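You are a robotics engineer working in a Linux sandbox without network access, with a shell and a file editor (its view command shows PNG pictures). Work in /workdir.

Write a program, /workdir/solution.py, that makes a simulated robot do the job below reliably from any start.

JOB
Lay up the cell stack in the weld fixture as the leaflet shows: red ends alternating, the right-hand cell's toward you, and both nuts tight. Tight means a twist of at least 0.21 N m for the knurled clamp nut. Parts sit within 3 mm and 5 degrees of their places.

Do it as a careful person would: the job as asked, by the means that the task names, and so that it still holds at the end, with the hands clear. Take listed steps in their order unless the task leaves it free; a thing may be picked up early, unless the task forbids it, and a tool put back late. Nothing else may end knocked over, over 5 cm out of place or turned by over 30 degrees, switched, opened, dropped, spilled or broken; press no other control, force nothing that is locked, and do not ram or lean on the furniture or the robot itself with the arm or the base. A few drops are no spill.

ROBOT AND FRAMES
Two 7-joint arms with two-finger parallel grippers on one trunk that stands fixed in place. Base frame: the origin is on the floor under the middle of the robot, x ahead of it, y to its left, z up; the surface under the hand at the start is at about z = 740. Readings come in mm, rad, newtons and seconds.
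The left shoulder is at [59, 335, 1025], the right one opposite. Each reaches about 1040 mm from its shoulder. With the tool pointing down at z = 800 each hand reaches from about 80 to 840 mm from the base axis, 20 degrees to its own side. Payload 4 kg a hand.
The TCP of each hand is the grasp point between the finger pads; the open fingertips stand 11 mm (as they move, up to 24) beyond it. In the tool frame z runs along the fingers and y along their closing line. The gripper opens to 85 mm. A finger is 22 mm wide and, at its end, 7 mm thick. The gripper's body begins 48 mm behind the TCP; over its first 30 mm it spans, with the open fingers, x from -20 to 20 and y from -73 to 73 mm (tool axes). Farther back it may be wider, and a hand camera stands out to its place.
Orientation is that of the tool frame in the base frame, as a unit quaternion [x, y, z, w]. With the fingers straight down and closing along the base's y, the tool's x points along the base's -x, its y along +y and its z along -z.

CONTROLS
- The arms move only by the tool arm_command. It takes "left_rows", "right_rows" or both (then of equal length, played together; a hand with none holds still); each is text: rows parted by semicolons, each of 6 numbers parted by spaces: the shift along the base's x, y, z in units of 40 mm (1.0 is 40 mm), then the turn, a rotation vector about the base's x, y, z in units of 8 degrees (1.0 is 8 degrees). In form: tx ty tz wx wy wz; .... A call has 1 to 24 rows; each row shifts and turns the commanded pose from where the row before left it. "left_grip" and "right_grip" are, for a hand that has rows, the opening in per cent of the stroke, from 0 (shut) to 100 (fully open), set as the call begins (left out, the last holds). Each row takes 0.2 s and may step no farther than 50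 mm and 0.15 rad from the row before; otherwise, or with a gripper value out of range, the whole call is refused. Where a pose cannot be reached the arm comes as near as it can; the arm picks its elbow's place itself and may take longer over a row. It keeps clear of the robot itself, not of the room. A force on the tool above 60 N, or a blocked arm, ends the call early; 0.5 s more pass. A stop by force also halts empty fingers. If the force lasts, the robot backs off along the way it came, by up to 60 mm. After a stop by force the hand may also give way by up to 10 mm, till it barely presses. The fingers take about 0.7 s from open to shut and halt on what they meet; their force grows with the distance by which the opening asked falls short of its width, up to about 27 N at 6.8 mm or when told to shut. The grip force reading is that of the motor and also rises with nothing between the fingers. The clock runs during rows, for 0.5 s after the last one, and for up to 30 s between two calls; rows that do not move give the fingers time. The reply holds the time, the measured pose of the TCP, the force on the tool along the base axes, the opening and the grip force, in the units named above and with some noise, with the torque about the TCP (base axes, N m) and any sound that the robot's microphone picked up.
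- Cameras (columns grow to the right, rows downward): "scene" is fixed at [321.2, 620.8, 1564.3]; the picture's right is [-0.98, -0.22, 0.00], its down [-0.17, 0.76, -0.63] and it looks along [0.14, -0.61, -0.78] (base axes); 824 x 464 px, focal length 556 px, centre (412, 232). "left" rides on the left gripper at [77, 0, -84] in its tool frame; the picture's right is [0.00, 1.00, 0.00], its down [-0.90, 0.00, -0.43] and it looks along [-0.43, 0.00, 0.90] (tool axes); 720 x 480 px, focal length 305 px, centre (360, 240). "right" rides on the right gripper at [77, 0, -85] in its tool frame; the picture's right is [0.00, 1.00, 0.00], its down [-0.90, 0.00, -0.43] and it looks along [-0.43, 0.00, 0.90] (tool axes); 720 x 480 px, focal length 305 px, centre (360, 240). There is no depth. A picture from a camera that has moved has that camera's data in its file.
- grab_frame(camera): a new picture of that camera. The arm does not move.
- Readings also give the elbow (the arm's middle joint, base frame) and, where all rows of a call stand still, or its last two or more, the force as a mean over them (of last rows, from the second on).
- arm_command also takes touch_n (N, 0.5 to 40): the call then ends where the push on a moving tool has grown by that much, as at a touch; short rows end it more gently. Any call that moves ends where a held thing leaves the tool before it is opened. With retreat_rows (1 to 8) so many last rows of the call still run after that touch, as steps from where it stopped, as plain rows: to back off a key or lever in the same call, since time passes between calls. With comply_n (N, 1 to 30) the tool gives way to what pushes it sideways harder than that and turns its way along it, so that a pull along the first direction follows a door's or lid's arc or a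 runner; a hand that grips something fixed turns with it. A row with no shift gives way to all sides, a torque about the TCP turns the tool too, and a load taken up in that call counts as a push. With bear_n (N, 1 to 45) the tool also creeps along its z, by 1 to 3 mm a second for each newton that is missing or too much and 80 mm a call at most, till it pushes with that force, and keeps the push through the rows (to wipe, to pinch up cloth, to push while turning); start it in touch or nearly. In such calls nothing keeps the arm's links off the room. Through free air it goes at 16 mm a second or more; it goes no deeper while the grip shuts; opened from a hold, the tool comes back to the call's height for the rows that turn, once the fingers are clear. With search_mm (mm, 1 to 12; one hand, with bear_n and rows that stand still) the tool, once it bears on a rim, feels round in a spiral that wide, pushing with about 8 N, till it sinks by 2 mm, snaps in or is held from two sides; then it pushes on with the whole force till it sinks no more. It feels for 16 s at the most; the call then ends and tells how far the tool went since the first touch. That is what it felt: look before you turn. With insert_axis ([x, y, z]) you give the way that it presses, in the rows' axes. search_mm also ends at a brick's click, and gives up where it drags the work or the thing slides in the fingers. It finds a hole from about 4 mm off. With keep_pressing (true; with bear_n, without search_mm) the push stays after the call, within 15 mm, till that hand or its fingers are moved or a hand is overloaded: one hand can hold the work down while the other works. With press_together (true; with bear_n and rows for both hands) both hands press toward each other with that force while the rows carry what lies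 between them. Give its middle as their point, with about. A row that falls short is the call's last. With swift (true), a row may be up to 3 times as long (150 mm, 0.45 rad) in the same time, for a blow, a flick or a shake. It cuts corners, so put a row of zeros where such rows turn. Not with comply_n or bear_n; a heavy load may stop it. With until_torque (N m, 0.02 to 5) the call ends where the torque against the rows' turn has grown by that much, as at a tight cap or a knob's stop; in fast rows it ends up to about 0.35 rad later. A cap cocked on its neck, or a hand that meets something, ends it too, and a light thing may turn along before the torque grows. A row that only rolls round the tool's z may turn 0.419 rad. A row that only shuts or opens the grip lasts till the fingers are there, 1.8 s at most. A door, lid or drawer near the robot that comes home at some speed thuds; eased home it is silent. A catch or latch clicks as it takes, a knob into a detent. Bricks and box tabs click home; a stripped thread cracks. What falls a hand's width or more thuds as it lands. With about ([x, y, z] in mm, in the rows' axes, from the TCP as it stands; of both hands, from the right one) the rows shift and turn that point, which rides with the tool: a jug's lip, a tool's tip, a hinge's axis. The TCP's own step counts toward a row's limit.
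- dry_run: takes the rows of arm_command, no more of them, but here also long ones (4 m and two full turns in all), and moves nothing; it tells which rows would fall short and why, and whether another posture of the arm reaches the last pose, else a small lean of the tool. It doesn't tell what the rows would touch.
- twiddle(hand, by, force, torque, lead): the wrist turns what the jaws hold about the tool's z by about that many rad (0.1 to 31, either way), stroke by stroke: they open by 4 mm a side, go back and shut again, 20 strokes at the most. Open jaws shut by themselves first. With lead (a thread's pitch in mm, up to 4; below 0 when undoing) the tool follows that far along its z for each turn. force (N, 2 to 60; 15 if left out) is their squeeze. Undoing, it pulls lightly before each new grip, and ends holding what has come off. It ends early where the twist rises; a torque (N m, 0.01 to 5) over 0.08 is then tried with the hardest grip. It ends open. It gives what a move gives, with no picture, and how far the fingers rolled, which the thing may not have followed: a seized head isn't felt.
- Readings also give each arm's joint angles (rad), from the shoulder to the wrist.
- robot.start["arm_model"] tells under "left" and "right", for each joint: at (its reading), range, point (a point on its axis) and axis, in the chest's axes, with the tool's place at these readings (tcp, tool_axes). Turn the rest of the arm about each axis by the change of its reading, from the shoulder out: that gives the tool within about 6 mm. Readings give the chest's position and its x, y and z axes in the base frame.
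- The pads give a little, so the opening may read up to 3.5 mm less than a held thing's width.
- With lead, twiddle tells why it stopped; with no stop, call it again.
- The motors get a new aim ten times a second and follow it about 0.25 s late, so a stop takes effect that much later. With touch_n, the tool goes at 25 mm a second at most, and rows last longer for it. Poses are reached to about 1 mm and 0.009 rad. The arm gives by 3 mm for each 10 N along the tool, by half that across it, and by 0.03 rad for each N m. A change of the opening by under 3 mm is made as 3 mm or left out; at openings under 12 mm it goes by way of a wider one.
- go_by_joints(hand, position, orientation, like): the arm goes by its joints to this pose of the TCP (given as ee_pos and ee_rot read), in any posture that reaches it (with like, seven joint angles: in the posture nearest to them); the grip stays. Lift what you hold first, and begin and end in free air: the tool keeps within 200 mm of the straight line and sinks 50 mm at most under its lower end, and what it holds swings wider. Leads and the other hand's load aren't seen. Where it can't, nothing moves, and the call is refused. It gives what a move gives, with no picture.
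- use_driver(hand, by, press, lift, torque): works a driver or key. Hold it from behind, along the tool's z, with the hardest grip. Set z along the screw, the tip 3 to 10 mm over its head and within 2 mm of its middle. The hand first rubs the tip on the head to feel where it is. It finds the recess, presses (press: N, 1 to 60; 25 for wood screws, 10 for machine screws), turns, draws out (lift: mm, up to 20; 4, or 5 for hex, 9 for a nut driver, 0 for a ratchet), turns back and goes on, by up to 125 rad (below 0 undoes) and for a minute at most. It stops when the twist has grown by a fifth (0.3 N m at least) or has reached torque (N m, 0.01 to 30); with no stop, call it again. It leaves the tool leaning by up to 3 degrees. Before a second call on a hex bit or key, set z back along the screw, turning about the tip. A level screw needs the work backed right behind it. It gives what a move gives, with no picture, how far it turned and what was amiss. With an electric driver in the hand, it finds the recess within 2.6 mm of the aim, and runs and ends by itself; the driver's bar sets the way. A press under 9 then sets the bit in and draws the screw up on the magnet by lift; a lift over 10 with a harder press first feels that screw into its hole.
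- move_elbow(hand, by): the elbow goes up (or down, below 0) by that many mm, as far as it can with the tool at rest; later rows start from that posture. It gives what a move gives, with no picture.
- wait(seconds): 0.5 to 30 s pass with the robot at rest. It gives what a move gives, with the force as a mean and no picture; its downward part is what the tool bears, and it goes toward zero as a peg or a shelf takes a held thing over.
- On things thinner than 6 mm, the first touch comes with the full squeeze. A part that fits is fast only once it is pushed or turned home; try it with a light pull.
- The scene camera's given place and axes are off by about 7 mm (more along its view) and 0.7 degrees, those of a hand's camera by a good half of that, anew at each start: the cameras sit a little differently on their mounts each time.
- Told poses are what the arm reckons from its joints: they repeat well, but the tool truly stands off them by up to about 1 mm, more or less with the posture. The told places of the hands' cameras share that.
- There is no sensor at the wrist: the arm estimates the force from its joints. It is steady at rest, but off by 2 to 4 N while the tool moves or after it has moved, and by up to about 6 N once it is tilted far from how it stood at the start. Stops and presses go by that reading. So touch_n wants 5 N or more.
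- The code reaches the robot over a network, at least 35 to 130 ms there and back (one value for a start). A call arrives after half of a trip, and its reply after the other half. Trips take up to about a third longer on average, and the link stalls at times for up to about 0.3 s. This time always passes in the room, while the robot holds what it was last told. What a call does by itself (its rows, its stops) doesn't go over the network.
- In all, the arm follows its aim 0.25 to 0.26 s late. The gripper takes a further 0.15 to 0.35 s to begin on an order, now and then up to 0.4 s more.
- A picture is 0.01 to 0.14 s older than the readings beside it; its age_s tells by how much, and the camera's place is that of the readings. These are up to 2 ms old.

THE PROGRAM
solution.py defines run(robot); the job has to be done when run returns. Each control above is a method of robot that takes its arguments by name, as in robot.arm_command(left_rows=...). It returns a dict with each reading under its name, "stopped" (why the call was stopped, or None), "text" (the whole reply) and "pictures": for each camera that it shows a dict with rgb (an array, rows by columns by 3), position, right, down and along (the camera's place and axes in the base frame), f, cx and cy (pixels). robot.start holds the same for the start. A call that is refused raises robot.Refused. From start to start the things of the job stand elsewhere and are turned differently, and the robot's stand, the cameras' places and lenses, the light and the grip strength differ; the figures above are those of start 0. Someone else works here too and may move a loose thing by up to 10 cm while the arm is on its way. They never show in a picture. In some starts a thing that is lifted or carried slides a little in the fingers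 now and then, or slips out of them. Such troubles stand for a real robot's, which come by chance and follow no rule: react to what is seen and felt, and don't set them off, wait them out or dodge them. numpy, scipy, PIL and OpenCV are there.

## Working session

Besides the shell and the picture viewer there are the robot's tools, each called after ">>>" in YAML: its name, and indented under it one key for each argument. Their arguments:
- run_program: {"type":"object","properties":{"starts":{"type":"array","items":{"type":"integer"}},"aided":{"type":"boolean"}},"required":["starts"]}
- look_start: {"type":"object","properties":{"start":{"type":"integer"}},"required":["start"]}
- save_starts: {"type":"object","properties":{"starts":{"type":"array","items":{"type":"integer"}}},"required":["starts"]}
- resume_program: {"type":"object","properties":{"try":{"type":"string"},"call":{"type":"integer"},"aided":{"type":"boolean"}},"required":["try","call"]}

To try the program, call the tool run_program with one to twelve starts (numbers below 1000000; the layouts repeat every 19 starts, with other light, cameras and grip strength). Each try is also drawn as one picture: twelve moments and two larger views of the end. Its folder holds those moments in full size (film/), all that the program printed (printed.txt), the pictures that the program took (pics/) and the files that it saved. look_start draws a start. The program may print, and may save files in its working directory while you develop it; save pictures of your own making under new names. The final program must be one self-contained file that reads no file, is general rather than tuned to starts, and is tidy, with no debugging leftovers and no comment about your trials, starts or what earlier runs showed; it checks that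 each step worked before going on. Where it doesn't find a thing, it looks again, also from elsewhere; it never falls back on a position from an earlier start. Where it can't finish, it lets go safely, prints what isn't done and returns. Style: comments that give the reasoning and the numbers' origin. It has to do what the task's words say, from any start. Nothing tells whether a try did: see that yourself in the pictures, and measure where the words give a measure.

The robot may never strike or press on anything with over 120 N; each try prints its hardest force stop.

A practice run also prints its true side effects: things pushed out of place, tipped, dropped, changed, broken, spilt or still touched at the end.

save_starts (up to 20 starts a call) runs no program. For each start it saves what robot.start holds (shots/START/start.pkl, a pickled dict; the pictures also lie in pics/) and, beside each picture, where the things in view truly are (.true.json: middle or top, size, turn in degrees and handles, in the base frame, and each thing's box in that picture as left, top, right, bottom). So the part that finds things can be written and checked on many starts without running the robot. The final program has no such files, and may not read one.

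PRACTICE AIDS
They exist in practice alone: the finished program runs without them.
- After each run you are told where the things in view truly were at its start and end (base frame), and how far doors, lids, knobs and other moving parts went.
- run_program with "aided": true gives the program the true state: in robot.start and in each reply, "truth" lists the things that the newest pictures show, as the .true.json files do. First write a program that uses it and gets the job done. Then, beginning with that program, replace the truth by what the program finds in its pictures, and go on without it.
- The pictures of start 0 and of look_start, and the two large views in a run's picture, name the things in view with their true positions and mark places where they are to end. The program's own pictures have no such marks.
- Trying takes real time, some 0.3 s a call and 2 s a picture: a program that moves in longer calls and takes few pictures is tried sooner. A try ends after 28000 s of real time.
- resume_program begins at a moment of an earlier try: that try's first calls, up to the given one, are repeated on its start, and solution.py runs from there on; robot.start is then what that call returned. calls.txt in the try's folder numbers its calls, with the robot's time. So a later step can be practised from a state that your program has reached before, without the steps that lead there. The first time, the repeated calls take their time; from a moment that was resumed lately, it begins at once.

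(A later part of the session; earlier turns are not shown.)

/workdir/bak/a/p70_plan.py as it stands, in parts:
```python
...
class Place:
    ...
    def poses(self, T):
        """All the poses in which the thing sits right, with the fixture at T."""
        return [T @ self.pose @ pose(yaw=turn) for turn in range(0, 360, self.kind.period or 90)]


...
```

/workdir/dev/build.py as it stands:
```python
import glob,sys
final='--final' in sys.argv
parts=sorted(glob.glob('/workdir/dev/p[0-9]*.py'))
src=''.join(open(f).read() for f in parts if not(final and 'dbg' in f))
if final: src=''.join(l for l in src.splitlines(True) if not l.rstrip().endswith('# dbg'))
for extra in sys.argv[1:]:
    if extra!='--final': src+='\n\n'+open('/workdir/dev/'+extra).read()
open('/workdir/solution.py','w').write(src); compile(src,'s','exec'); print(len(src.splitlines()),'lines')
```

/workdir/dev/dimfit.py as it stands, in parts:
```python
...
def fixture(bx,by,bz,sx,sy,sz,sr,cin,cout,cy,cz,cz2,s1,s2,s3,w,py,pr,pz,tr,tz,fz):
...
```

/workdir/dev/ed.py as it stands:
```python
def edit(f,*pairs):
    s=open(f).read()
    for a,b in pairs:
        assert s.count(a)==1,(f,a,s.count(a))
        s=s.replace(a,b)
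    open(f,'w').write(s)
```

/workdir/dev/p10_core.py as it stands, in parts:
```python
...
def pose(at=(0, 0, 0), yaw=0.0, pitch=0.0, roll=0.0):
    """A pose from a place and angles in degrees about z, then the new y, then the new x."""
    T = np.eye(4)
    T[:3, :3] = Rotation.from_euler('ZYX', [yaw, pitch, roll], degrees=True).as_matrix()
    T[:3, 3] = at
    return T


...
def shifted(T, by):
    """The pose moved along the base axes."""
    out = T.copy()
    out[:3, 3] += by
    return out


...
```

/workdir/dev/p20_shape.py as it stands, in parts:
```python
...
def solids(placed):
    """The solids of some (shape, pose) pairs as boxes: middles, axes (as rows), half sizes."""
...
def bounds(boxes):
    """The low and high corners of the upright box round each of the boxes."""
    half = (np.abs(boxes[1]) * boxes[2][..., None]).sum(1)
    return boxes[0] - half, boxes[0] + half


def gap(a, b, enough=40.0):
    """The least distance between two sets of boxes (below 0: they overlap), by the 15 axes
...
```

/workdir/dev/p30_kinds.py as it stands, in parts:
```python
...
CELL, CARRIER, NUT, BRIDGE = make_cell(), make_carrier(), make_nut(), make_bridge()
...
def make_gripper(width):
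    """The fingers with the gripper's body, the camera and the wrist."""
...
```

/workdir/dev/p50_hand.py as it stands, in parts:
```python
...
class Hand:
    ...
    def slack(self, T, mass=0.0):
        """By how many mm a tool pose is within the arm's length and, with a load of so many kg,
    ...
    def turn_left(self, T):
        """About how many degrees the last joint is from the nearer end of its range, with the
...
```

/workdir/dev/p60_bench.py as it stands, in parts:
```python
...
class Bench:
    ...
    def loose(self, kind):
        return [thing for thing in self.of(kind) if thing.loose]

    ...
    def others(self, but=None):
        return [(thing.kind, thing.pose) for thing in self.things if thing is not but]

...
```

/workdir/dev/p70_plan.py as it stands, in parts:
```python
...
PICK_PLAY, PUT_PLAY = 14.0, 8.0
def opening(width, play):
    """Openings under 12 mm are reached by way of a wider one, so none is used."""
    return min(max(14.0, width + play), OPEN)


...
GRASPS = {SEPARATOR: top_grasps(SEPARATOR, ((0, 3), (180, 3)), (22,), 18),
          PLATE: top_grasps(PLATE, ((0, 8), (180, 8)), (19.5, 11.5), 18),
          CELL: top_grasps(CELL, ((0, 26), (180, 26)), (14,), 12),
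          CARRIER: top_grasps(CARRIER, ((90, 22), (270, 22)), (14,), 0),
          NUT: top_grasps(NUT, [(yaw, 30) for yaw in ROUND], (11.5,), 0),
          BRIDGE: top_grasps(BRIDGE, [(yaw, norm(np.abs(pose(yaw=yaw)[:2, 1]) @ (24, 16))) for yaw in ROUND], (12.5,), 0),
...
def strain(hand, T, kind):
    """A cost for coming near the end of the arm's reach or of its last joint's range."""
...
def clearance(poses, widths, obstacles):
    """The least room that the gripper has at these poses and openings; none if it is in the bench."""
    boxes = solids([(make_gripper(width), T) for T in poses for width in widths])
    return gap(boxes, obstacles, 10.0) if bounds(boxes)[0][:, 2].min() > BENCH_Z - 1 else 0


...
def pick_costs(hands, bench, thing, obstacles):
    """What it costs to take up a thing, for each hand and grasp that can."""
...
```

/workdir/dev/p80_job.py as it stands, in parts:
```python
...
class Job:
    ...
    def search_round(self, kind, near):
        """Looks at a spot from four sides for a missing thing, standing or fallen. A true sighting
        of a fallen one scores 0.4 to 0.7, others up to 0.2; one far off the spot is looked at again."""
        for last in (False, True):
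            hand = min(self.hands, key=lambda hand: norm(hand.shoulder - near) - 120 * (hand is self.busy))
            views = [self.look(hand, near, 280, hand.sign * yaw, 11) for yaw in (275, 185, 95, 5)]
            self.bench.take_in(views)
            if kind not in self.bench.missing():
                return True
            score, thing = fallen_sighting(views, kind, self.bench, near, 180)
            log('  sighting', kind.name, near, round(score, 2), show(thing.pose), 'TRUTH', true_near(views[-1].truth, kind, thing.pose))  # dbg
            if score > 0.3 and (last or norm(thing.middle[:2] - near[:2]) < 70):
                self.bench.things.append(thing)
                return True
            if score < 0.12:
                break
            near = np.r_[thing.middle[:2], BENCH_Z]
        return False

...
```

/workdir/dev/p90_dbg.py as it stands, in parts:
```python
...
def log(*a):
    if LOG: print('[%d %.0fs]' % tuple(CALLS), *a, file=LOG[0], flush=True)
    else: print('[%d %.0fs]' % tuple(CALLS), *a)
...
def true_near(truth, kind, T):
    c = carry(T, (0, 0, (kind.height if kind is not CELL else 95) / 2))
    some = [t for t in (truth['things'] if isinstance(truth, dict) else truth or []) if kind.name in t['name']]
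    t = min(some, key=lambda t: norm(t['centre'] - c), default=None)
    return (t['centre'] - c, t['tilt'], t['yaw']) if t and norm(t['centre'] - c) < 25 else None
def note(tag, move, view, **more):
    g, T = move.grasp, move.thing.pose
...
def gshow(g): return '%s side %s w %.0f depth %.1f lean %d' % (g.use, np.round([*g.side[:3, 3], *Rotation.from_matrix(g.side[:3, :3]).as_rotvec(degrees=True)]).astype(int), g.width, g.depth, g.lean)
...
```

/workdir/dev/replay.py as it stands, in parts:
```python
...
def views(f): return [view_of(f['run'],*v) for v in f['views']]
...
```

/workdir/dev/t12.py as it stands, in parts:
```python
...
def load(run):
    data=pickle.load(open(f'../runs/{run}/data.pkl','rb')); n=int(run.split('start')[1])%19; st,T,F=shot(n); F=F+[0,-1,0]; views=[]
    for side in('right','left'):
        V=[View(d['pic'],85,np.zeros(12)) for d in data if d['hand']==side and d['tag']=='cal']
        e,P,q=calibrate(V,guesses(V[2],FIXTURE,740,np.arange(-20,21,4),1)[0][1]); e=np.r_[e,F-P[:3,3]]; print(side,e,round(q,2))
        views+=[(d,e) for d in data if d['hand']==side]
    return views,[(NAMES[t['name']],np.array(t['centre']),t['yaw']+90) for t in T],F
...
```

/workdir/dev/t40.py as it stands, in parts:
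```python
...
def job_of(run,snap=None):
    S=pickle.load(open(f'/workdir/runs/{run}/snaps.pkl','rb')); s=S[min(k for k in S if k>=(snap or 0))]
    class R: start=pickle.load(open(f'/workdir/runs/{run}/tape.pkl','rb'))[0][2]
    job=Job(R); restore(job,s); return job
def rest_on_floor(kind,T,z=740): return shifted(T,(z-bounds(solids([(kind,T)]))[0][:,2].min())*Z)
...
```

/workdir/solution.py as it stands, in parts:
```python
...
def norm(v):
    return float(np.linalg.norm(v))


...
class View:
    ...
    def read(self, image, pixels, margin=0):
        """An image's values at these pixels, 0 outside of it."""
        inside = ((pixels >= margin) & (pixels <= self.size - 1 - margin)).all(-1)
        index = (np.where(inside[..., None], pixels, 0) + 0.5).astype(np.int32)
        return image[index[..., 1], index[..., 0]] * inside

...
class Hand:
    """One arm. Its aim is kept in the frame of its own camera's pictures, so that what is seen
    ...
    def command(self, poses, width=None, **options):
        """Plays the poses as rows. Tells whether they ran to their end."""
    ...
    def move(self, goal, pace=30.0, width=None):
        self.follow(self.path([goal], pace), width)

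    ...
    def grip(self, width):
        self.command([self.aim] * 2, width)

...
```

```bash
cd /workdir/dev; cat > t41.py <<'EOF'
from t40 import *
job=job_of('020_start4'); F=job.fixture.pose
thing=job.bench.loose(NUT)[0]; kind=NUT
for yaw in (0,90,180,270):
  thing.pose=T=rest_on_floor(kind,F@pose((-200,-150,0),yaw)@pose(roll=90)); ob=solids(job.bench.others(thing)); print(yaw,gap(solids([(kind,T)]),ob))
  for g in GRASPS[NUT]:
    tool=T@g.pose
    if tool[2,2]>-0.6 or abs(tool[2,1])>.1: continue
    h=job.hands[0]; w=g.width,opening(g.width,PICK_PLAY)
    print('  ',gshow(g),'slack %.0f'%h.slack(tool),'turn %.0f'%h.turn_left(tool),'clear %.1f'%clearance([tool],w,ob),'low %.1f'%(bounds(solids([(make_gripper(w[0]),tool)]))[0][:,2].min()-740))
EOF
python3 t41.py 2>&1 | grep -v Warn
```

```text
0 25.908860379667914
   place side [ 0  0 16  0  0 90] w 30 depth 11.5 lean -48 slack 296 turn 133 clear 9.2 low 5.0
   place side [ 0  0 16  0  0 90] w 30 depth 11.5 lean -42 slack 284 turn 136 clear -2.2 low 4.5
   place side [  0   0  16   0   0 -90] w 30 depth 11.5 lean 42 slack 284 turn 19 clear 8.6 low 4.5
   place side [  0   0  16   0   0 -90] w 30 depth 11.5 lean 48 slack 296 turn 22 clear 9.2 low 5.0
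90 25.862044657752378
   place side [ 0  0 16  0  0 90] w 30 depth 11.5 lean -48 slack 92 turn 150 clear -24.9 low 5.0
   place side [ 0  0 16  0  0 90] w 30 depth 11.5 lean -42 slack 66 turn 150 clear -29.1 low 4.5
   place side [  0   0  16   0   0 -90] w 30 depth 11.5 lean 42 slack 66 turn 5 clear -8.4 low 4.5
   place side [  0   0  16   0   0 -90] w 30 depth 11.5 lean 48 slack 92 turn 5 clear 4.2 low 5.0
180 37.154166941442
   place side [ 0  0 16  0  0 90] w 30 depth 11.5 lean -48 slack 225 turn 154 clear 5.0 low 5.0
   place side [ 0  0 16  0  0 90] w 30 depth 11.5 lean -42 slack 209 turn 157 clear -6.2 low 4.5
   place side [  0   0  16   0   0 -90] w 30 depth 11.5 lean 42 slack 209 turn -2 clear 10.0 low 4.5
   place side [  0   0  16   0   0 -90] w 30 depth 11.5 lean 48 slack 225 turn 1 clear 10.0 low 5.0
270 37.14760512396778
   place side [ 0  0 16  0  0 90] w 30 depth 11.5 lean -48 slack 549 turn 141 clear 10.0 low 5.0
   place side [ 0  0 16  0  0 90] w 30 depth 11.5 lean -42 slack 564 turn 133 clear 10.0 low 4.5
   place side [  0   0  16   0   0 -90] w 30 depth 11.5 lean 42 slack 564 turn 22 clear 10.0 low 4.5
   place side [  0   0  16   0   0 -90] w 30 depth 11.5 lean 48 slack 549 turn 14 clear 10.0 low 5.0
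```

```bash
cd /workdir/dev; cat > t41.py <<'EOF'
from t40 import *
job=job_of('020_start4'); F=job.fixture.pose
thing=job.bench.loose(NUT)[0]; kind=NUT
for yaw in (0,90,180,270):
  thing.pose=T=rest_on_floor(kind,F@pose((-200,-150,0),yaw)@pose(roll=90)); ob=solids(job.bench.others(thing)); print(yaw,gap(solids([(kind,T)]),ob),len(pick_costs(job.hands,job.bench,thing,ob)))
  for g in GRASPS[NUT]:
    tool=T@g.pose
    if tool[2,2]>-0.6 or abs(tool[2,1])>.1: continue
    h=job.hands[0]; w=g.width,opening(g.width,PICK_PLAY)
    way = [tool @ step for step in g.way]; above = [shifted(way[0], z * Z) for z in range(0, 140, 20)]
    print('  ',gshow(g),strain(h,tool,kind),clearance(way+above,w[1:],ob),clearance(above,w[1:],solids([(kind,T)])))
EOF
python3 t41.py 2>&1 | grep -v Warn
```

```text
0 25.908860379667914 4
   place side [ 0  0 16  0  0 90] w 30 depth 11.5 lean -48 0.4497406730845366 1.4352998732411244 9.560926647696464
   place side [ 0  0 16  0  0 90] w 30 depth 11.5 lean -42 0.4497406730845366 -2.199663320372439 9.678278412247474
   place side [  0   0  16   0   0 -90] w 30 depth 11.5 lean 42 0.1497406730845366 1.2959381215129149 9.678278412247474
   place side [  0   0  16   0   0 -90] w 30 depth 11.5 lean 48 0.1497406730845366 1.435299873241128 9.56092664769646
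90 25.862044657752378 0
   place side [ 0  0 16  0  0 90] w 30 depth 11.5 lean -48 0.2997406730845366 -24.853516885324815 9.560926647696462
   place side [ 0  0 16  0  0 90] w 30 depth 11.5 lean -42 0.2997406730845366 -29.065384743681467 9.678278412247469
   place side [  0   0  16   0   0 -90] w 30 depth 11.5 lean 42 1.3723380113136674 -17.438867249413278 9.678278412247465
   place side [  0   0  16   0   0 -90] w 30 depth 11.5 lean 48 1.384744654842459 -6.68869301122497 9.560926647696508
180 37.154166941442 10
   place side [ 0  0 16  0  0 90] w 30 depth 11.5 lean -48 0.1497406730845366 4.968549988509085 9.560926647696478
   place side [ 0  0 16  0  0 90] w 30 depth 11.5 lean -42 0.1497406730845366 -6.173732544805183 9.678278412247545
   place side [  0   0  16   0   0 -90] w 30 depth 11.5 lean 42 2.644181217013215 10.0 9.678278412247545
   place side [  0   0  16   0   0 -90] w 30 depth 11.5 lean 48 2.37768445655779 10.0 9.560926647696503
270 37.14760512396778 14
   place side [ 0  0 16  0  0 90] w 30 depth 11.5 lean -48 0.00025932691546339963 10.0 9.560926647696462
   place side [ 0  0 16  0  0 90] w 30 depth 11.5 lean -42 0.00025932691546339963 10.0 9.678278412247469
   place side [  0   0  16   0   0 -90] w 30 depth 11.5 lean 42 0.2997406730845366 10.0 9.678278412247465
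   place side [  0   0  16   0   0 -90] w 30 depth 11.5 lean 48 0.5043799369169808 10.0 9.560926647696508
```

```bash
cd /workdir/dev; cat > t41.py <<'EOF'
from t40 import *
job=job_of('020_start4'); F=job.fixture.pose
thing=job.bench.loose(NUT)[0]; kind=NUT
for at,yaw in (((-171,-84.76,0),158),((-133,-67,0),167.8),((-180,-59,0),29)):
  thing.pose=T=rest_on_floor(kind,F@pose(at,yaw)@pose(roll=90)@pose((0,0,-kind.height/2))); ob=solids(job.bench.others(thing)); print(yaw,gap(solids([(kind,T)]),ob),len(pick_costs(job.hands,job.bench,thing,ob)))
  for g in GRASPS[NUT]:
    tool=T@g.pose
    if tool[2,2]>-0.6 or abs(tool[2,1])>.1: continue
    h=job.hands[0]; w=g.width,opening(g.width,PICK_PLAY)
    way = [tool @ step for step in g.way]; above = [shifted(way[0], z * Z) for z in range(0, 140, 20)]
    print('  ',gshow(g),strain(h,tool,kind),clearance([tool],w,ob),clearance(way+above,w[1:],ob),clearance(above,w[1:],solids([(kind,T)])),[(k.name,round(c)) for k,P in job.bench.others(thing) for c in [clearance(way,w,solids([(k,P)]))] if c<3])
EOF
python3 t41.py 2>&1 | grep -v Warn
```

```text
158 40.0 0
   place side [ 0  0 16  0  0 90] w 30 depth 11.5 lean -48 0.18640733975120327 -11.460893289059683 -15.73615407403278 10.0 [('weld fixture', -16)]
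   place side [ 0  0 16  0  0 90] w 30 depth 11.5 lean -42 0.18640733975120327 -15.305468205042015 -19.438784127611882 10.0 [('weld fixture', -19)]
   place side [  0   0  16   0   0 -90] w 30 depth 11.5 lean 42 2.607940298913015 -13.581315072906534 -19.438784127611882 10.0 [('weld fixture', -19)]
   place side [  0   0  16   0   0 -90] w 30 depth 11.5 lean 48 2.579400332866442 -10.000793603071727 -15.73615407403278 10.0 [('weld fixture', -16)]
167.8 20.395364758550045 0
   place side [ 0  0 16  0  0 90] w 30 depth 11.5 lean -48 0.17007400641786988 -19.653436123870783 -19.653436123870783 9.560926647696537 [('weld fixture', -20), ('clamp nut', 2)]
   place side [ 0  0 16  0  0 90] w 30 depth 11.5 lean -42 0.17007400641786988 -23.855602696876907 -23.780091611195655 9.678278412247543 [('weld fixture', -24), ('cell', 2), ('clamp nut', 2)]
   place side [  0   0  16   0   0 -90] w 30 depth 11.5 lean 42 1.768045566695515 -23.8556026968768 -23.780091611195655 9.678278412247543 [('weld fixture', -24), ('clamp nut', 2)]
   place side [  0   0  16   0   0 -90] w 30 depth 11.5 lean 48 1.734818706692155 -19.65343612387078 -19.65343612387078 9.560926647696537 [('weld fixture', -20), ('clamp nut', 2)]
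29 22.11516764348003 0
   place side [ 0  0 16  0  0 90] w 30 depth 11.5 lean -48 0.40140733975120324 -1.500182080378515 -1.500182080378515 10.0 [('weld fixture', -2), ('separator', 0)]
   place side [ 0  0 16  0  0 90] w 30 depth 11.5 lean -42 0.40140733975120324 -4.964732998721814 -5.879295446382812 10.0 [('weld fixture', -2), ('separator', -6)]
   place side [  0   0  16   0   0 -90] w 30 depth 11.5 lean 42 0.10140733975120327 -1.5001820803785364 -1.5001820803785364 10.0 [('weld fixture', -2)]
   place side [  0   0  16   0   0 -90] w 30 depth 11.5 lean 48 0.10140733975120327 -1.5001820803785364 -1.5001820803785364 10.0 [('weld fixture', -2)]
```

```bash
cd /workdir/runs; for d in 018* 019* 020*; do f=$d/log.txt; [ -f $f ] || f=$d/printed.txt; echo "== $d"; grep -n -E "slipped|left the tool|thud" $f 2>/dev/null| cut -c1-200 | head -5; grep -c " direct \| STAGE " $f; done 2>/dev/null
```

```text
== 018_start1
22
== 018_start2
3
== 018_start3
20
== 018_start4
7
== 018_start5
98:[224 376s]    !! arm_command stopped in row 6 (right hand): the held thing left the tool; the commanded pose is now the measured one ['heard: thud']
99:Trouble: the cell slipped out of the fingers
100:[224 376s] TROUBLE the cell slipped out of the fingers
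19
== 018_start7
50:[107 197s]    !! arm_command stopped in row 5 (right hand): the held thing left the tool; the commanded pose is now the measured one []
51:Trouble: the separator slipped out of the fingers
52:[107 197s] TROUBLE the separator slipped out of the fingers
21
== 019_start10
85:[178 294s]    !! arm_command stopped in row 12 (right hand): the held thing left the tool; the commanded pose is now the measured one ['heard: thud']
86:[178 294s] TROUBLE the pressure plate slipped out of the fingers
7
== 019_start11
28:[50 90s]    !! arm_command None ['heard: thud']
29:[50 90s] TROUBLE the separator slipped out of the fingers
4
== 019_start12
0
== 019_start13
0
== 019_start14
0
== 019_start15
0
== 019_start16
0
== 019_start17
0
== 019_start2
0
== 019_start4
0
== 019_start6
0
== 019_start8
0
== 020_start12
20
== 020_start13
8
== 020_start2
65:[132 232s]    !! arm_command stopped in row 5 (right hand): the held thing left the tool; the commanded pose is now the measured one ['heard: thud']
66:[132 232s] TROUBLE the separator slipped out of the fingers
4
== 020_start4
18
== 020_start6
17
== 020_start8
22
```

```bash
cd /workdir/dev; cat > x_drop.py <<'EOF'
# dev only: lets things fall on purpose, to practise the recovery
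DROP = dict(kinds={'separator': 3, 'pressure plate': 2, 'cell': 2}, steps=2, seed=0, left=None, rng=None)
_follow, _lift, _jinit = Hand.follow, Job.lift, Job.__init__
def _jinit2(job, robot):
    _jinit(job, robot); job.steps = job.steps[:DROP['steps']]
    DROP['rng'] = np.random.default_rng(int(abs(robot.start['right_ee_pos'][0] * 1000 + robot.start['left_ee_pos'][1] * 10)) + DROP['seed'])
Job.__init__ = _jinit2
def _lift2(job, move):
    DROP['left'] = None
    if not move.rescue and DROP['kinds'].get(move.thing.kind.name, 0) > 0 and not getattr(move.thing, 'again', 0):
        DROP['kinds'][move.thing.kind.name] -= 1; DROP['left'] = int(DROP['rng'].integers(3, 24))
    _lift(job, move)
Job.lift = _lift2
def _follow2(hand, poses, width=None):
    n = DROP['left']
    if hand.load and n is not None:
        if n < len(poses) - 1 or len(poses) > 11:
            n = min(n, len(poses) - 2); DROP['left'] = None; log('INJECT drop', hand.load.kind.name, n, len(poses))
            if n: hand.command(poses[:n + 1])
            hand.command(poses[n:n + 4], hand.width + 12); hand.grip(0)
            log('INJECT did not fall'); return
        DROP['left'] -= len(poses) - 1
    _follow(hand, poses, width)
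Hand.follow = _follow2
MOST_TROUBLES = 12
EOF
python3 - <<'EOF'
from ed import edit
edit('p90_dbg.py',("    return (t['centre'] - c, t['tilt'], t['yaw']) if t and norm(t['centre'] - c) < 25 else None","    return (t['centre'] - c, t['tilt'], t['yaw']) if t and norm(t['centre'] - c) < 25 else None\ndef true_all(truth, kind): return [(t['centre'], t['tilt'], t['yaw']) for t in (truth['things'] if isinstance(truth, dict) else truth or []) if kind.name in t['name']]"))
edit('p80_job.py',("'TRUTH', true_near(views[-1].truth, kind, thing.pose))  # dbg\n            if score > 0.3","'TRUTH', true_near(views[-1].truth, kind, thing.pose) or true_all(views[-1].truth, kind))  # dbg\n            if score > 0.3"))
EOF
python3 build.py x_drop.py; python3 -m pyflakes ../solution.py 2>&1 | head
```

```text
2212 lines
python3.13: No module named pyflakes
```

```bash
cd /workdir/dev; cat > lint.py <<'EOF'
import ast,builtins,sys,re,collections
src=open('/workdir/solution.py').read(); ns={}; code=compile(src,'s','exec'); exec(code,ns)
import dis
def walk(c):
    for i in dis.get_instructions(c):
        if i.opname=='LOAD_GLOBAL' and i.argval not in ns and not hasattr(builtins,i.argval): print('undefined',i.argval,'in',c.co_name)
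    for k in c.co_consts:
        if hasattr(k,'co_code'): walk(k)
walk(code)
words=collections.Counter(re.findall(r'\w+',src))
for n in ast.walk(ast.parse(src)):
    if isinstance(n,(ast.FunctionDef,ast.ClassDef)) and words[n.name]==1: print('unused',n.name)
    if isinstance(n,ast.Attribute) and words[n.attr]==1 and isinstance(n.value,ast.Name) and n.value.id in('self','hand','grasp','move','thing','place','bench','planner','giver','taker','kind'): print('once',n.value.id,n.attr,n.lineno)
EOF
python3 lint.py
```

```text
unused run
unused restore
unused __getattr__
```

>>> run_program:
  starts: [0,9,14,15,16,17]
  aided: true

```text
start 0: the program crashed; ended at 14 s after 7 calls; force stops 0; side effects: none; picture: runs/021_start0/film.png
truly, at the start (base frame, mm): prismatic cell middle [632.0, 242.0, 793.0], turned -90.0 degrees; prismatic cell middle [632.0, 184.0, 793.0], turned -90.0 degrees; prismatic cell middle [632.0, 126.0, 793.0], turned -90.0 degrees; prismatic cell middle [632.0, 68.0, 793.0], turned -90.0 degrees; pressure plate middle [642.0, -295.0, 788.0], turned -90.0 degrees; pressure plate middle [642.0, -455.0, 788.0], turned -90.0 degrees; insulating separator middle [642.0, -334.0, 786.0], turned -90.0 degrees; insulating separator middle [642.0, -376.0, 786.0], turned -90.0 degrees; insulating separator middle [642.0, -414.0, 786.0], turned -90.0 degrees; busbar carrier middle [460.0, -378.0, 753.0], turned -84.0 degrees; bridge busbar middle [610.0, 348.0, 750.0], turned 39.0 degrees; bridge busbar middle [417.0, 140.0, 750.0], turned -61.0 degrees; bridge busbar middle [411.0, 274.0, 750.0], turned -160.0 degrees; black pole lug middle [503.0, 74.0, 751.0], turned 20.0 degrees; red pole lug middle [395.0, 17.0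, 751.0], turned -57.0 degrees; knurled clamp nut middle [446.0, -43.0, 748.0], turned -20.0 degrees
truly, at the end (base frame, mm): prismatic cell middle [632.0, 242.0, 793.0], turned -90.0 degrees; prismatic cell middle [632.0, 184.0, 793.0], turned -90.0 degrees; prismatic cell middle [632.0, 126.0, 793.0], turned -90.0 degrees; prismatic cell middle [632.0, 68.0, 793.0], turned -90.0 degrees; pressure plate middle [642.0, -295.0, 788.0], turned -90.0 degrees; pressure plate middle [642.0, -455.0, 788.0], turned -90.0 degrees; insulating separator middle [642.0, -334.0, 786.0], turned -90.0 degrees; insulating separator middle [642.0, -376.0, 786.0], turned -90.0 degrees; insulating separator middle [642.0, -414.0, 786.0], turned -90.0 degrees; busbar carrier middle [460.0, -378.0, 753.0], turned -84.0 degrees; bridge busbar middle [610.0, 348.0, 750.0], turned 39.0 degrees; bridge busbar middle [417.0, 140.0, 750.0], turned -61.0 degrees; bridge busbar middle [411.0, 274.0, 750.0], turned -160.0 degrees; black pole lug middle [503.0, 74.0, 751.0], turned 20.0 degrees; red pole lug middle [395.0, 17.0, 751.0], turned -57.0 degrees; knurled clamp nut middle [446.0, -43.0, 748.0], turned -20.0 degrees
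Traceback (most recent call last):
  File "solution.py", line 2098, in run
    Job(robot).do()  # dbg
    ~~~~~~~~~~~~~^^
  File "solution.py", line 2080, in do
    self.survey()
    ~~~~~~~~~~~^^
  File "solution.py", line 1671, in survey
    views += self.calibrate(hand, T) + self.sweep(hand)
             ~~~~~~~~~~~~~~^^^^^^^^^
  File "solution.py", line 1645, in calibrate
    errors, T, quality = calibrate(views, self.spot_fixture(views[::-1][:1 + turn]))
                         ~~~~~~~~~^^^^^^^^^^^^^^^^^^^^^^^^^^^^^^^^^^^^^^^^^^^^^^^^^^
  File "solution.py", line 895, in calibrate
    x, met = fit(lambda x: scene(x, True), spread, (6, 3, 2), x)
             ~~~^^^^^^^^^^^^^^^^^^^^^^^^^^^^^^^^^^^^^^^^^^^^^^^^
  File "solution.py", line 253, in fit
    edges = [Edges(view, shape, T, reach, others) for view, shape, T, others in scene(x)]
             ~~~~~^^^^^^^^^^^^^^^^^^^^^^^^^^^^^^^
  File "solution.py", line 207, in __init__
    keep = view.shows(world, 3) & ~shape.hides(local_eye, points, -0.3)
                                   ~~~~~~~~~~~^^^^^^^^^^^^^^^^^^^^^^^^^
  File "solution.py", line 163, in hides
    return self.meets(eye, ray, grow) < 1 - (1.0 + 2 * max(grow, 0)) / np.linalg.norm(ray, axis=1)
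           ~~~~~~~~~~^^^^^^^^^^^^^^^^
  File "solution.py", line 158, in meets
    return np.min([np.where(np.maximum(start, 0) < end, start, np.inf) for start, end in spans], 0)
           ~~~~~~^^^^^^^^^^^^^^^^^^^^^^^^^^^^^^^^^^^^^^^^^^^^^^^^^^^^^^^^^^^^^^^^^^^^^^^^^^^^^^^^^^
ValueError: zero-size array to reduction operation minimum which has no identity

start 9: the program crashed; ended at 15 s after 7 calls; force stops 0; side effects: none; picture: runs/021_start9/film.png
truly, at the start (base frame, mm): prismatic cell middle [664.0, 457.0, 753.0], turned 122.0 degrees; prismatic cell middle [632.0, 284.0, 793.0], turned -90.0 degrees; prismatic cell middle [632.0, 226.0, 793.0], turned -90.0 degrees; prismatic cell middle [675.0, 118.0, 787.0], turned -90.0 degrees; pressure plate middle [642.0, -195.0, 788.0], turned -90.0 degrees; pressure plate middle [642.0, -355.0, 788.0], turned -90.0 degrees; insulating separator middle [642.0, -234.0, 786.0], turned -90.0 degrees; insulating separator middle [642.0, -276.0, 786.0], turned -90.0 degrees; insulating separator middle [642.0, -314.0, 786.0], turned -90.0 degrees; busbar carrier middle [461.0, -317.0, 753.0], turned -93.0 degrees; bridge busbar middle [426.0, 340.0, 750.0], turned -16.0 degrees; bridge busbar middle [420.0, 119.0, 750.0], turned 86.0 degrees; bridge busbar middle [396.0, 4.0, 750.0], turned 94.0 degrees; black pole lug middle [438.0, 214.0, 751.0], turned 68.0 degrees; red pole lug middle [424.0, -150.0, 751.0], turned 91.0 degrees; knurled clamp nut middle [483.0, -58.0, 748.0], turned 60.0 degrees
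truly, at the end (base frame, mm): prismatic cell middle [664.0, 457.0, 753.0], turned 122.0 degrees; prismatic cell middle [632.0, 284.0, 793.0], turned -90.0 degrees; prismatic cell middle [632.0, 226.0, 793.0], turned -90.0 degrees; prismatic cell middle [675.0, 118.0, 787.0], turned -90.0 degrees; pressure plate middle [642.0, -195.0, 788.0], turned -90.0 degrees; pressure plate middle [642.0, -355.0, 788.0], turned -90.0 degrees; insulating separator middle [642.0, -234.0, 786.0], turned -90.0 degrees; insulating separator middle [642.0, -276.0, 786.0], turned -90.0 degrees; insulating separator middle [642.0, -314.0, 786.0], turned -90.0 degrees; busbar carrier middle [461.0, -317.0, 753.0], turned -93.0 degrees; bridge busbar middle [426.0, 340.0, 750.0], turned -16.0 degrees; bridge busbar middle [420.0, 119.0, 750.0], turned 86.0 degrees; bridge busbar middle [396.0, 4.0, 750.0], turned 94.0 degrees; black pole lug middle [438.0, 214.0, 751.0], turned 68.0 degrees; red pole lug middle [424.0, -150.0, 751.0], turned 91.0 degrees; knurled clamp nut middle [483.0, -58.0, 748.0], turned 60.0 degrees
Traceback (most recent call last):
  File "solution.py", line 2098, in run
    Job(robot).do()  # dbg
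    ~~~~~~~~~~~~~^^
  File "solution.py", line 2080, in do
    self.survey()
    ~~~~~~~~~~~^^
  File "solution.py", line 1671, in survey
    views += self.calibrate(hand, T) + self.sweep(hand)
             ~~~~~~~~~~~~~~^^^^^^^^^
  File "solution.py", line 1645, in calibrate
    errors, T, quality = calibrate(views, self.spot_fixture(views[::-1][:1 + turn]))
                         ~~~~~~~~~^^^^^^^^^^^^^^^^^^^^^^^^^^^^^^^^^^^^^^^^^^^^^^^^^^
  File "solution.py", line 895, in calibrate
    x, met = fit(lambda x: scene(x, True), spread, (6, 3, 2), x)
             ~~~^^^^^^^^^^^^^^^^^^^^^^^^^^^^^^^^^^^^^^^^^^^^^^^^
  File "solution.py", line 253, in fit
    edges = [Edges(view, shape, T, reach, others) for view, shape, T, others in scene(x)]
             ~~~~~^^^^^^^^^^^^^^^^^^^^^^^^^^^^^^^
  File "solution.py", line 207, in __init__
    keep = view.shows(world, 3) & ~shape.hides(local_eye, points, -0.3)
                                   ~~~~~~~~~~~^^^^^^^^^^^^^^^^^^^^^^^^^
  File "solution.py", line 163, in hides
    return self.meets(eye, ray, grow) < 1 - (1.0 + 2 * max(grow, 0)) / np.linalg.norm(ray, axis=1)
           ~~~~~~~~~~^^^^^^^^^^^^^^^^
  File "solution.py", line 158, in meets
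    return np.min([np.where(np.maximum(start, 0) < end, start, np.inf) for start, end in spans], 0)
           ~~~~~~^^^^^^^^^^^^^^^^^^^^^^^^^^^^^^^^^^^^^^^^^^^^^^^^^^^^^^^^^^^^^^^^^^^^^^^^^^^^^^^^^^
ValueError: zero-size array to reduction operation minimum which has no identity

start 14: the program crashed; ended at 15 s after 7 calls; force stops 0; side effects: none; picture: runs/021_start14/film.png
truly, at the start (base frame, mm): prismatic cell middle [394.0, 267.0, 787.0], turned -91.0 degrees; prismatic cell middle [582.0, 234.0, 793.0], turned -90.0 degrees; prismatic cell middle [582.0, 176.0, 793.0], turned -90.0 degrees; prismatic cell middle [582.0, 118.0, 793.0], turned -90.0 degrees; pressure plate middle [592.0, -245.0, 788.0], turned -90.0 degrees; pressure plate middle [592.0, -405.0, 788.0], turned -90.0 degrees; insulating separator middle [592.0, -284.0, 786.0], turned -90.0 degrees; insulating separator middle [592.0, -326.0, 786.0], turned -90.0 degrees; insulating separator middle [592.0, -364.0, 786.0], turned -90.0 degrees; busbar carrier middle [416.0, -391.0, 753.0], turned -91.0 degrees; bridge busbar middle [348.0, 70.0, 750.0], turned -126.0 degrees; bridge busbar middle [702.0, 383.0, 750.0], turned 176.0 degrees; bridge busbar middle [419.0, 119.0, 750.0], turned 35.0 degrees; black pole lug middle [424.0, 215.0, 751.0], turned -22.0 degrees; red pole lug middle [404.0, -9.0, 751.0], turned -177.0 degrees; knurled clamp nut middle [381.0, -84.0, 748.0], turned 112.0 degrees
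truly, at the end (base frame, mm): prismatic cell middle [394.0, 267.0, 787.0], turned -91.0 degrees; prismatic cell middle [582.0, 234.0, 793.0], turned -90.0 degrees; prismatic cell middle [582.0, 176.0, 793.0], turned -90.0 degrees; prismatic cell middle [582.0, 118.0, 793.0], turned -90.0 degrees; pressure plate middle [592.0, -245.0, 788.0], turned -90.0 degrees; pressure plate middle [592.0, -405.0, 788.0], turned -90.0 degrees; insulating separator middle [592.0, -284.0, 786.0], turned -90.0 degrees; insulating separator middle [592.0, -326.0, 786.0], turned -90.0 degrees; insulating separator middle [592.0, -364.0, 786.0], turned -90.0 degrees; busbar carrier middle [416.0, -391.0, 753.0], turned -91.0 degrees; bridge busbar middle [348.0, 70.0, 750.0], turned -126.0 degrees; bridge busbar middle [702.0, 383.0, 750.0], turned 176.0 degrees; bridge busbar middle [419.0, 119.0, 750.0], turned 35.0 degrees; black pole lug middle [424.0, 215.0, 751.0], turned -22.0 degrees; red pole lug middle [404.0, -9.0, 751.0], turned -177.0 degrees; knurled clamp nut middle [381.0, -84.0, 748.0], turned 112.0 degrees
Traceback (most recent call last):
  File "solution.py", line 2098, in run
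    Job(robot).do()  # dbg
    ~~~~~~~~~~~~~^^
  File "solution.py", line 2080, in do
    self.survey()
    ~~~~~~~~~~~^^
  File "solution.py", line 1671, in survey
    views += self.calibrate(hand, T) + self.sweep(hand)
             ~~~~~~~~~~~~~~^^^^^^^^^
  File "solution.py", line 1645, in calibrate
    errors, T, quality = calibrate(views, self.spot_fixture(views[::-1][:1 + turn]))
                         ~~~~~~~~~^^^^^^^^^^^^^^^^^^^^^^^^^^^^^^^^^^^^^^^^^^^^^^^^^^
  File "solution.py", line 895, in calibrate
    x, met = fit(lambda x: scene(x, True), spread, (6, 3, 2), x)
             ~~~^^^^^^^^^^^^^^^^^^^^^^^^^^^^^^^^^^^^^^^^^^^^^^^^
  File "solution.py", line 253, in fit
    edges = [Edges(view, shape, T, reach, others) for view, shape, T, others in scene(x)]
             ~~~~~^^^^^^^^^^^^^^^^^^^^^^^^^^^^^^^
  File "solution.py", line 207, in __init__
    keep = view.shows(world, 3) & ~shape.hides(local_eye, points, -0.3)
                                   ~~~~~~~~~~~^^^^^^^^^^^^^^^^^^^^^^^^^
  File "solution.py", line 163, in hides
    return self.meets(eye, ray, grow) < 1 - (1.0 + 2 * max(grow, 0)) / np.linalg.norm(ray, axis=1)
           ~~~~~~~~~~^^^^^^^^^^^^^^^^
  File "solution.py", line 158, in meets
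    return np.min([np.where(np.maximum(start, 0) < end, start, np.inf) for start, end in spans], 0)
           ~~~~~~^^^^^^^^^^^^^^^^^^^^^^^^^^^^^^^^^^^^^^^^^^^^^^^^^^^^^^^^^^^^^^^^^^^^^^^^^^^^^^^^^^
ValueError: zero-size array to reduction operation minimum which has no identity

start 15: the program crashed; ended at 14 s after 7 calls; force stops 0; side effects: none; picture: runs/021_start15/film.png
truly, at the start (base frame, mm): prismatic cell middle [510.0, 474.0, 791.0], turned -15.0 degrees; prismatic cell middle [482.0, 334.0, 793.0], turned -90.0 degrees; prismatic cell middle [482.0, 276.0, 793.0], turned -90.0 degrees; prismatic cell middle [482.0, 218.0, 793.0], turned -90.0 degrees; pressure plate middle [492.0, -145.0, 788.0], turned -90.0 degrees; pressure plate middle [492.0, -305.0, 788.0], turned -90.0 degrees; insulating separator middle [492.0, -184.0, 786.0], turned -90.0 degrees; insulating separator middle [492.0, -226.0, 786.0], turned -90.0 degrees; insulating separator middle [492.0, -264.0, 786.0], turned -90.0 degrees; busbar carrier middle [312.0, -161.0, 753.0], turned 94.0 degrees; bridge busbar middle [332.0, 370.0, 750.0], turned -1.0 degrees; bridge busbar middle [274.0, 140.0, 750.0], turned 134.0 degrees; bridge busbar middle [291.0, 248.0, 750.0], turned 113.0 degrees; black pole lug middle [590.0, 94.0, 751.0], turned 86.0 degrees; red pole lug middle [359.0, 297.0, 751.0], turned -10.0 degrees; knurled clamp nut middle [326.0, 46.0, 748.0], turned -22.0 degrees
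truly, at the end (base frame, mm): prismatic cell middle [510.0, 474.0, 791.0], turned -15.0 degrees; prismatic cell middle [482.0, 334.0, 793.0], turned -90.0 degrees; prismatic cell middle [482.0, 276.0, 793.0], turned -90.0 degrees; prismatic cell middle [482.0, 218.0, 793.0], turned -90.0 degrees; pressure plate middle [492.0, -145.0, 788.0], turned -90.0 degrees; pressure plate middle [492.0, -305.0, 788.0], turned -90.0 degrees; insulating separator middle [492.0, -184.0, 786.0], turned -90.0 degrees; insulating separator middle [492.0, -226.0, 786.0], turned -90.0 degrees; insulating separator middle [492.0, -264.0, 786.0], turned -90.0 degrees; busbar carrier middle [312.0, -161.0, 753.0], turned 94.0 degrees; bridge busbar middle [332.0, 370.0, 750.0], turned -1.0 degrees; bridge busbar middle [274.0, 140.0, 750.0], turned 134.0 degrees; bridge busbar middle [291.0, 248.0, 750.0], turned 113.0 degrees; black pole lug middle [590.0, 94.0, 751.0], turned 86.0 degrees; red pole lug middle [359.0, 297.0, 751.0], turned -10.0 degrees; knurled clamp nut middle [326.0, 46.0, 748.0], turned -22.0 degrees
Traceback (most recent call last):
  File "solution.py", line 2098, in run
    Job(robot).do()  # dbg
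    ~~~~~~~~~~~~~^^
  File "solution.py", line 2080, in do
    self.survey()
    ~~~~~~~~~~~^^
  File "solution.py", line 1671, in survey
    views += self.calibrate(hand, T) + self.sweep(hand)
             ~~~~~~~~~~~~~~^^^^^^^^^
  File "solution.py", line 1645, in calibrate
    errors, T, quality = calibrate(views, self.spot_fixture(views[::-1][:1 + turn]))
                         ~~~~~~~~~^^^^^^^^^^^^^^^^^^^^^^^^^^^^^^^^^^^^^^^^^^^^^^^^^^
  File "solution.py", line 895, in calibrate
    x, met = fit(lambda x: scene(x, True), spread, (6, 3, 2), x)
             ~~~^^^^^^^^^^^^^^^^^^^^^^^^^^^^^^^^^^^^^^^^^^^^^^^^
  File "solution.py", line 253, in fit
    edges = [Edges(view, shape, T, reach, others) for view, shape, T, others in scene(x)]
             ~~~~~^^^^^^^^^^^^^^^^^^^^^^^^^^^^^^^
  File "solution.py", line 207, in __init__
    keep = view.shows(world, 3) & ~shape.hides(local_eye, points, -0.3)
                                   ~~~~~~~~~~~^^^^^^^^^^^^^^^^^^^^^^^^^
  File "solution.py", line 163, in hides
    return self.meets(eye, ray, grow) < 1 - (1.0 + 2 * max(grow, 0)) / np.linalg.norm(ray, axis=1)
           ~~~~~~~~~~^^^^^^^^^^^^^^^^
  File "solution.py", line 158, in meets
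    return np.min([np.where(np.maximum(start, 0) < end, start, np.inf) for start, end in spans], 0)
           ~~~~~~^^^^^^^^^^^^^^^^^^^^^^^^^^^^^^^^^^^^^^^^^^^^^^^^^^^^^^^^^^^^^^^^^^^^^^^^^^^^^^^^^^
ValueError: zero-size array to reduction operation minimum which has no identity

start 16: the program crashed; ended at 14 s after 7 calls; force stops 0; side effects: none; picture: runs/021_start16/film.png
truly, at the start (base frame, mm): prismatic cell middle [582.0, 292.0, 793.0], turned -90.0 degrees; prismatic cell middle [582.0, 234.0, 793.0], turned -90.0 degrees; prismatic cell middle [582.0, 176.0, 793.0], turned -90.0 degrees; prismatic cell middle [582.0, 118.0, 793.0], turned -90.0 degrees; pressure plate middle [592.0, -245.0, 788.0], turned -90.0 degrees; pressure plate middle [592.0, -405.0, 788.0], turned -90.0 degrees; insulating separator middle [592.0, -284.0, 786.0], turned -90.0 degrees; insulating separator middle [592.0, -326.0, 786.0], turned -90.0 degrees; insulating separator middle [592.0, -364.0, 786.0], turned -90.0 degrees; busbar carrier middle [403.0, -344.0, 753.0], turned -92.0 degrees; bridge busbar middle [677.0, 350.0, 750.0], turned 119.0 degrees; bridge busbar middle [363.0, 132.0, 750.0], turned 75.0 degrees; bridge busbar middle [456.0, 319.0, 750.0], turned 104.0 degrees; black pole lug middle [707.0, -75.0, 751.0], turned 20.0 degrees; red pole lug middle [356.0, -153.0, 751.0], turned 103.0 degrees; knurled clamp nut middle [372.0, -29.0, 748.0], turned 78.0 degrees
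truly, at the end (base frame, mm): prismatic cell middle [582.0, 292.0, 793.0], turned -90.0 degrees; prismatic cell middle [582.0, 234.0, 793.0], turned -90.0 degrees; prismatic cell middle [582.0, 176.0, 793.0], turned -90.0 degrees; prismatic cell middle [582.0, 118.0, 793.0], turned -90.0 degrees; pressure plate middle [592.0, -245.0, 788.0], turned -90.0 degrees; pressure plate middle [592.0, -405.0, 788.0], turned -90.0 degrees; insulating separator middle [592.0, -284.0, 786.0], turned -90.0 degrees; insulating separator middle [592.0, -326.0, 786.0], turned -90.0 degrees; insulating separator middle [592.0, -364.0, 786.0], turned -90.0 degrees; busbar carrier middle [403.0, -344.0, 753.0], turned -92.0 degrees; bridge busbar middle [677.0, 350.0, 750.0], turned 119.0 degrees; bridge busbar middle [363.0, 132.0, 750.0], turned 75.0 degrees; bridge busbar middle [456.0, 319.0, 750.0], turned 104.0 degrees; black pole lug middle [707.0, -75.0, 751.0], turned 20.0 degrees; red pole lug middle [356.0, -153.0, 751.0], turned 103.0 degrees; knurled clamp nut middle [372.0, -29.0, 748.0], turned 78.0 degrees
Traceback (most recent call last):
  File "solution.py", line 2098, in run
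    Job(robot).do()  # dbg
    ~~~~~~~~~~~~~^^
  File "solution.py", line 2080, in do
    self.survey()
    ~~~~~~~~~~~^^
  File "solution.py", line 1671, in survey
    views += self.calibrate(hand, T) + self.sweep(hand)
             ~~~~~~~~~~~~~~^^^^^^^^^
  File "solution.py", line 1645, in calibrate
    errors, T, quality = calibrate(views, self.spot_fixture(views[::-1][:1 + turn]))
                         ~~~~~~~~~^^^^^^^^^^^^^^^^^^^^^^^^^^^^^^^^^^^^^^^^^^^^^^^^^^
  File "solution.py", line 895, in calibrate
    x, met = fit(lambda x: scene(x, True), spread, (6, 3, 2), x)
             ~~~^^^^^^^^^^^^^^^^^^^^^^^^^^^^^^^^^^^^^^^^^^^^^^^^
  File "solution.py", line 253, in fit
    edges = [Edges(view, shape, T, reach, others) for view, shape, T, others in scene(x)]
             ~~~~~^^^^^^^^^^^^^^^^^^^^^^^^^^^^^^^
  File "solution.py", line 207, in __init__
    keep = view.shows(world, 3) & ~shape.hides(local_eye, points, -0.3)
                                   ~~~~~~~~~~~^^^^^^^^^^^^^^^^^^^^^^^^^
  File "solution.py", line 163, in hides
    return self.meets(eye, ray, grow) < 1 - (1.0 + 2 * max(grow, 0)) / np.linalg.norm(ray, axis=1)
           ~~~~~~~~~~^^^^^^^^^^^^^^^^
  File "solution.py", line 158, in meets
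    return np.min([np.where(np.maximum(start, 0) < end, start, np.inf) for start, end in spans], 0)
           ~~~~~~^^^^^^^^^^^^^^^^^^^^^^^^^^^^^^^^^^^^^^^^^^^^^^^^^^^^^^^^^^^^^^^^^^^^^^^^^^^^^^^^^^
ValueError: zero-size array to reduction operation minimum which has no identity

start 17: the program crashed; ended at 15 s after 7 calls; force stops 0; side effects: none; picture: runs/021_start17/film.png
truly, at the start (base frame, mm): prismatic cell middle [426.0, 279.0, 787.0], turned -64.0 degrees; prismatic cell middle [482.0, 134.0, 793.0], turned -90.0 degrees; prismatic cell middle [482.0, 76.0, 793.0], turned -90.0 degrees; prismatic cell middle [482.0, 18.0, 793.0], turned -90.0 degrees; pressure plate middle [492.0, -345.0, 788.0], turned -90.0 degrees; pressure plate middle [492.0, -505.0, 788.0], turned -90.0 degrees; insulating separator middle [492.0, -384.0, 786.0], turned -90.0 degrees; insulating separator middle [492.0, -426.0, 786.0], turned -90.0 degrees; insulating separator middle [492.0, -464.0, 786.0], turned -90.0 degrees; busbar carrier middle [289.0, -408.0, 753.0], turned -91.0 degrees; bridge busbar middle [299.0, 175.0, 750.0], turned -67.0 degrees; bridge busbar middle [249.0, 58.0, 750.0], turned 82.0 degrees; bridge busbar middle [343.0, 17.0, 750.0], turned 66.0 degrees; black pole lug middle [616.0, 66.0, 751.0], turned 14.0 degrees; red pole lug middle [599.0, -167.0, 751.0], turned 68.0 degrees; knurled clamp nut middle [287.0, -130.0, 748.0], turned -161.0 degrees
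truly, at the end (base frame, mm): prismatic cell middle [426.0, 279.0, 787.0], turned -64.0 degrees; prismatic cell middle [482.0, 134.0, 793.0], turned -90.0 degrees; prismatic cell middle [482.0, 76.0, 793.0], turned -90.0 degrees; prismatic cell middle [482.0, 18.0, 793.0], turned -90.0 degrees; pressure plate middle [492.0, -345.0, 788.0], turned -90.0 degrees; pressure plate middle [492.0, -505.0, 788.0], turned -90.0 degrees; insulating separator middle [492.0, -384.0, 786.0], turned -90.0 degrees; insulating separator middle [492.0, -426.0, 786.0], turned -90.0 degrees; insulating separator middle [492.0, -464.0, 786.0], turned -90.0 degrees; busbar carrier middle [289.0, -408.0, 753.0], turned -91.0 degrees; bridge busbar middle [299.0, 175.0, 750.0], turned -67.0 degrees; bridge busbar middle [249.0, 58.0, 750.0], turned 82.0 degrees; bridge busbar middle [343.0, 17.0, 750.0], turned 66.0 degrees; black pole lug middle [616.0, 66.0, 751.0], turned 14.0 degrees; red pole lug middle [599.0, -167.0, 751.0], turned 68.0 degrees; knurled clamp nut middle [287.0, -130.0, 748.0], turned -161.0 degrees
Traceback (most recent call last):
  File "solution.py", line 2098, in run
    Job(robot).do()  # dbg
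    ~~~~~~~~~~~~~^^
  File "solution.py", line 2080, in do
    self.survey()
    ~~~~~~~~~~~^^
  File "solution.py", line 1671, in survey
    views += self.calibrate(hand, T) + self.sweep(hand)
             ~~~~~~~~~~~~~~^^^^^^^^^
  File "solution.py", line 1645, in calibrate
    errors, T, quality = calibrate(views, self.spot_fixture(views[::-1][:1 + turn]))
                         ~~~~~~~~~^^^^^^^^^^^^^^^^^^^^^^^^^^^^^^^^^^^^^^^^^^^^^^^^^^
  File "solution.py", line 895, in calibrate
    x, met = fit(lambda x: scene(x, True), spread, (6, 3, 2), x)
             ~~~^^^^^^^^^^^^^^^^^^^^^^^^^^^^^^^^^^^^^^^^^^^^^^^^
  File "solution.py", line 253, in fit
    edges = [Edges(view, shape, T, reach, others) for view, shape, T, others in scene(x)]
             ~~~~~^^^^^^^^^^^^^^^^^^^^^^^^^^^^^^^
  File "solution.py", line 207, in __init__
    keep = view.shows(world, 3) & ~shape.hides(local_eye, points, -0.3)
                                   ~~~~~~~~~~~^^^^^^^^^^^^^^^^^^^^^^^^^
  File "solution.py", line 163, in hides
    return self.meets(eye, ray, grow) < 1 - (1.0 + 2 * max(grow, 0)) / np.linalg.norm(ray, axis=1)
           ~~~~~~~~~~^^^^^^^^^^^^^^^^
  File "solution.py", line 158, in meets
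    return np.min([np.where(np.maximum(start, 0) < end, start, np.inf) for start, end in spans], 0)
           ~~~~~~^^^^^^^^^^^^^^^^^^^^^^^^^^^^^^^^^^^^^^^^^^^^^^^^^^^^^^^^^^^^^^^^^^^^^^^^^^^^^^^^^^
ValueError: zero-size array to reduction operation minimum which has no identity
```

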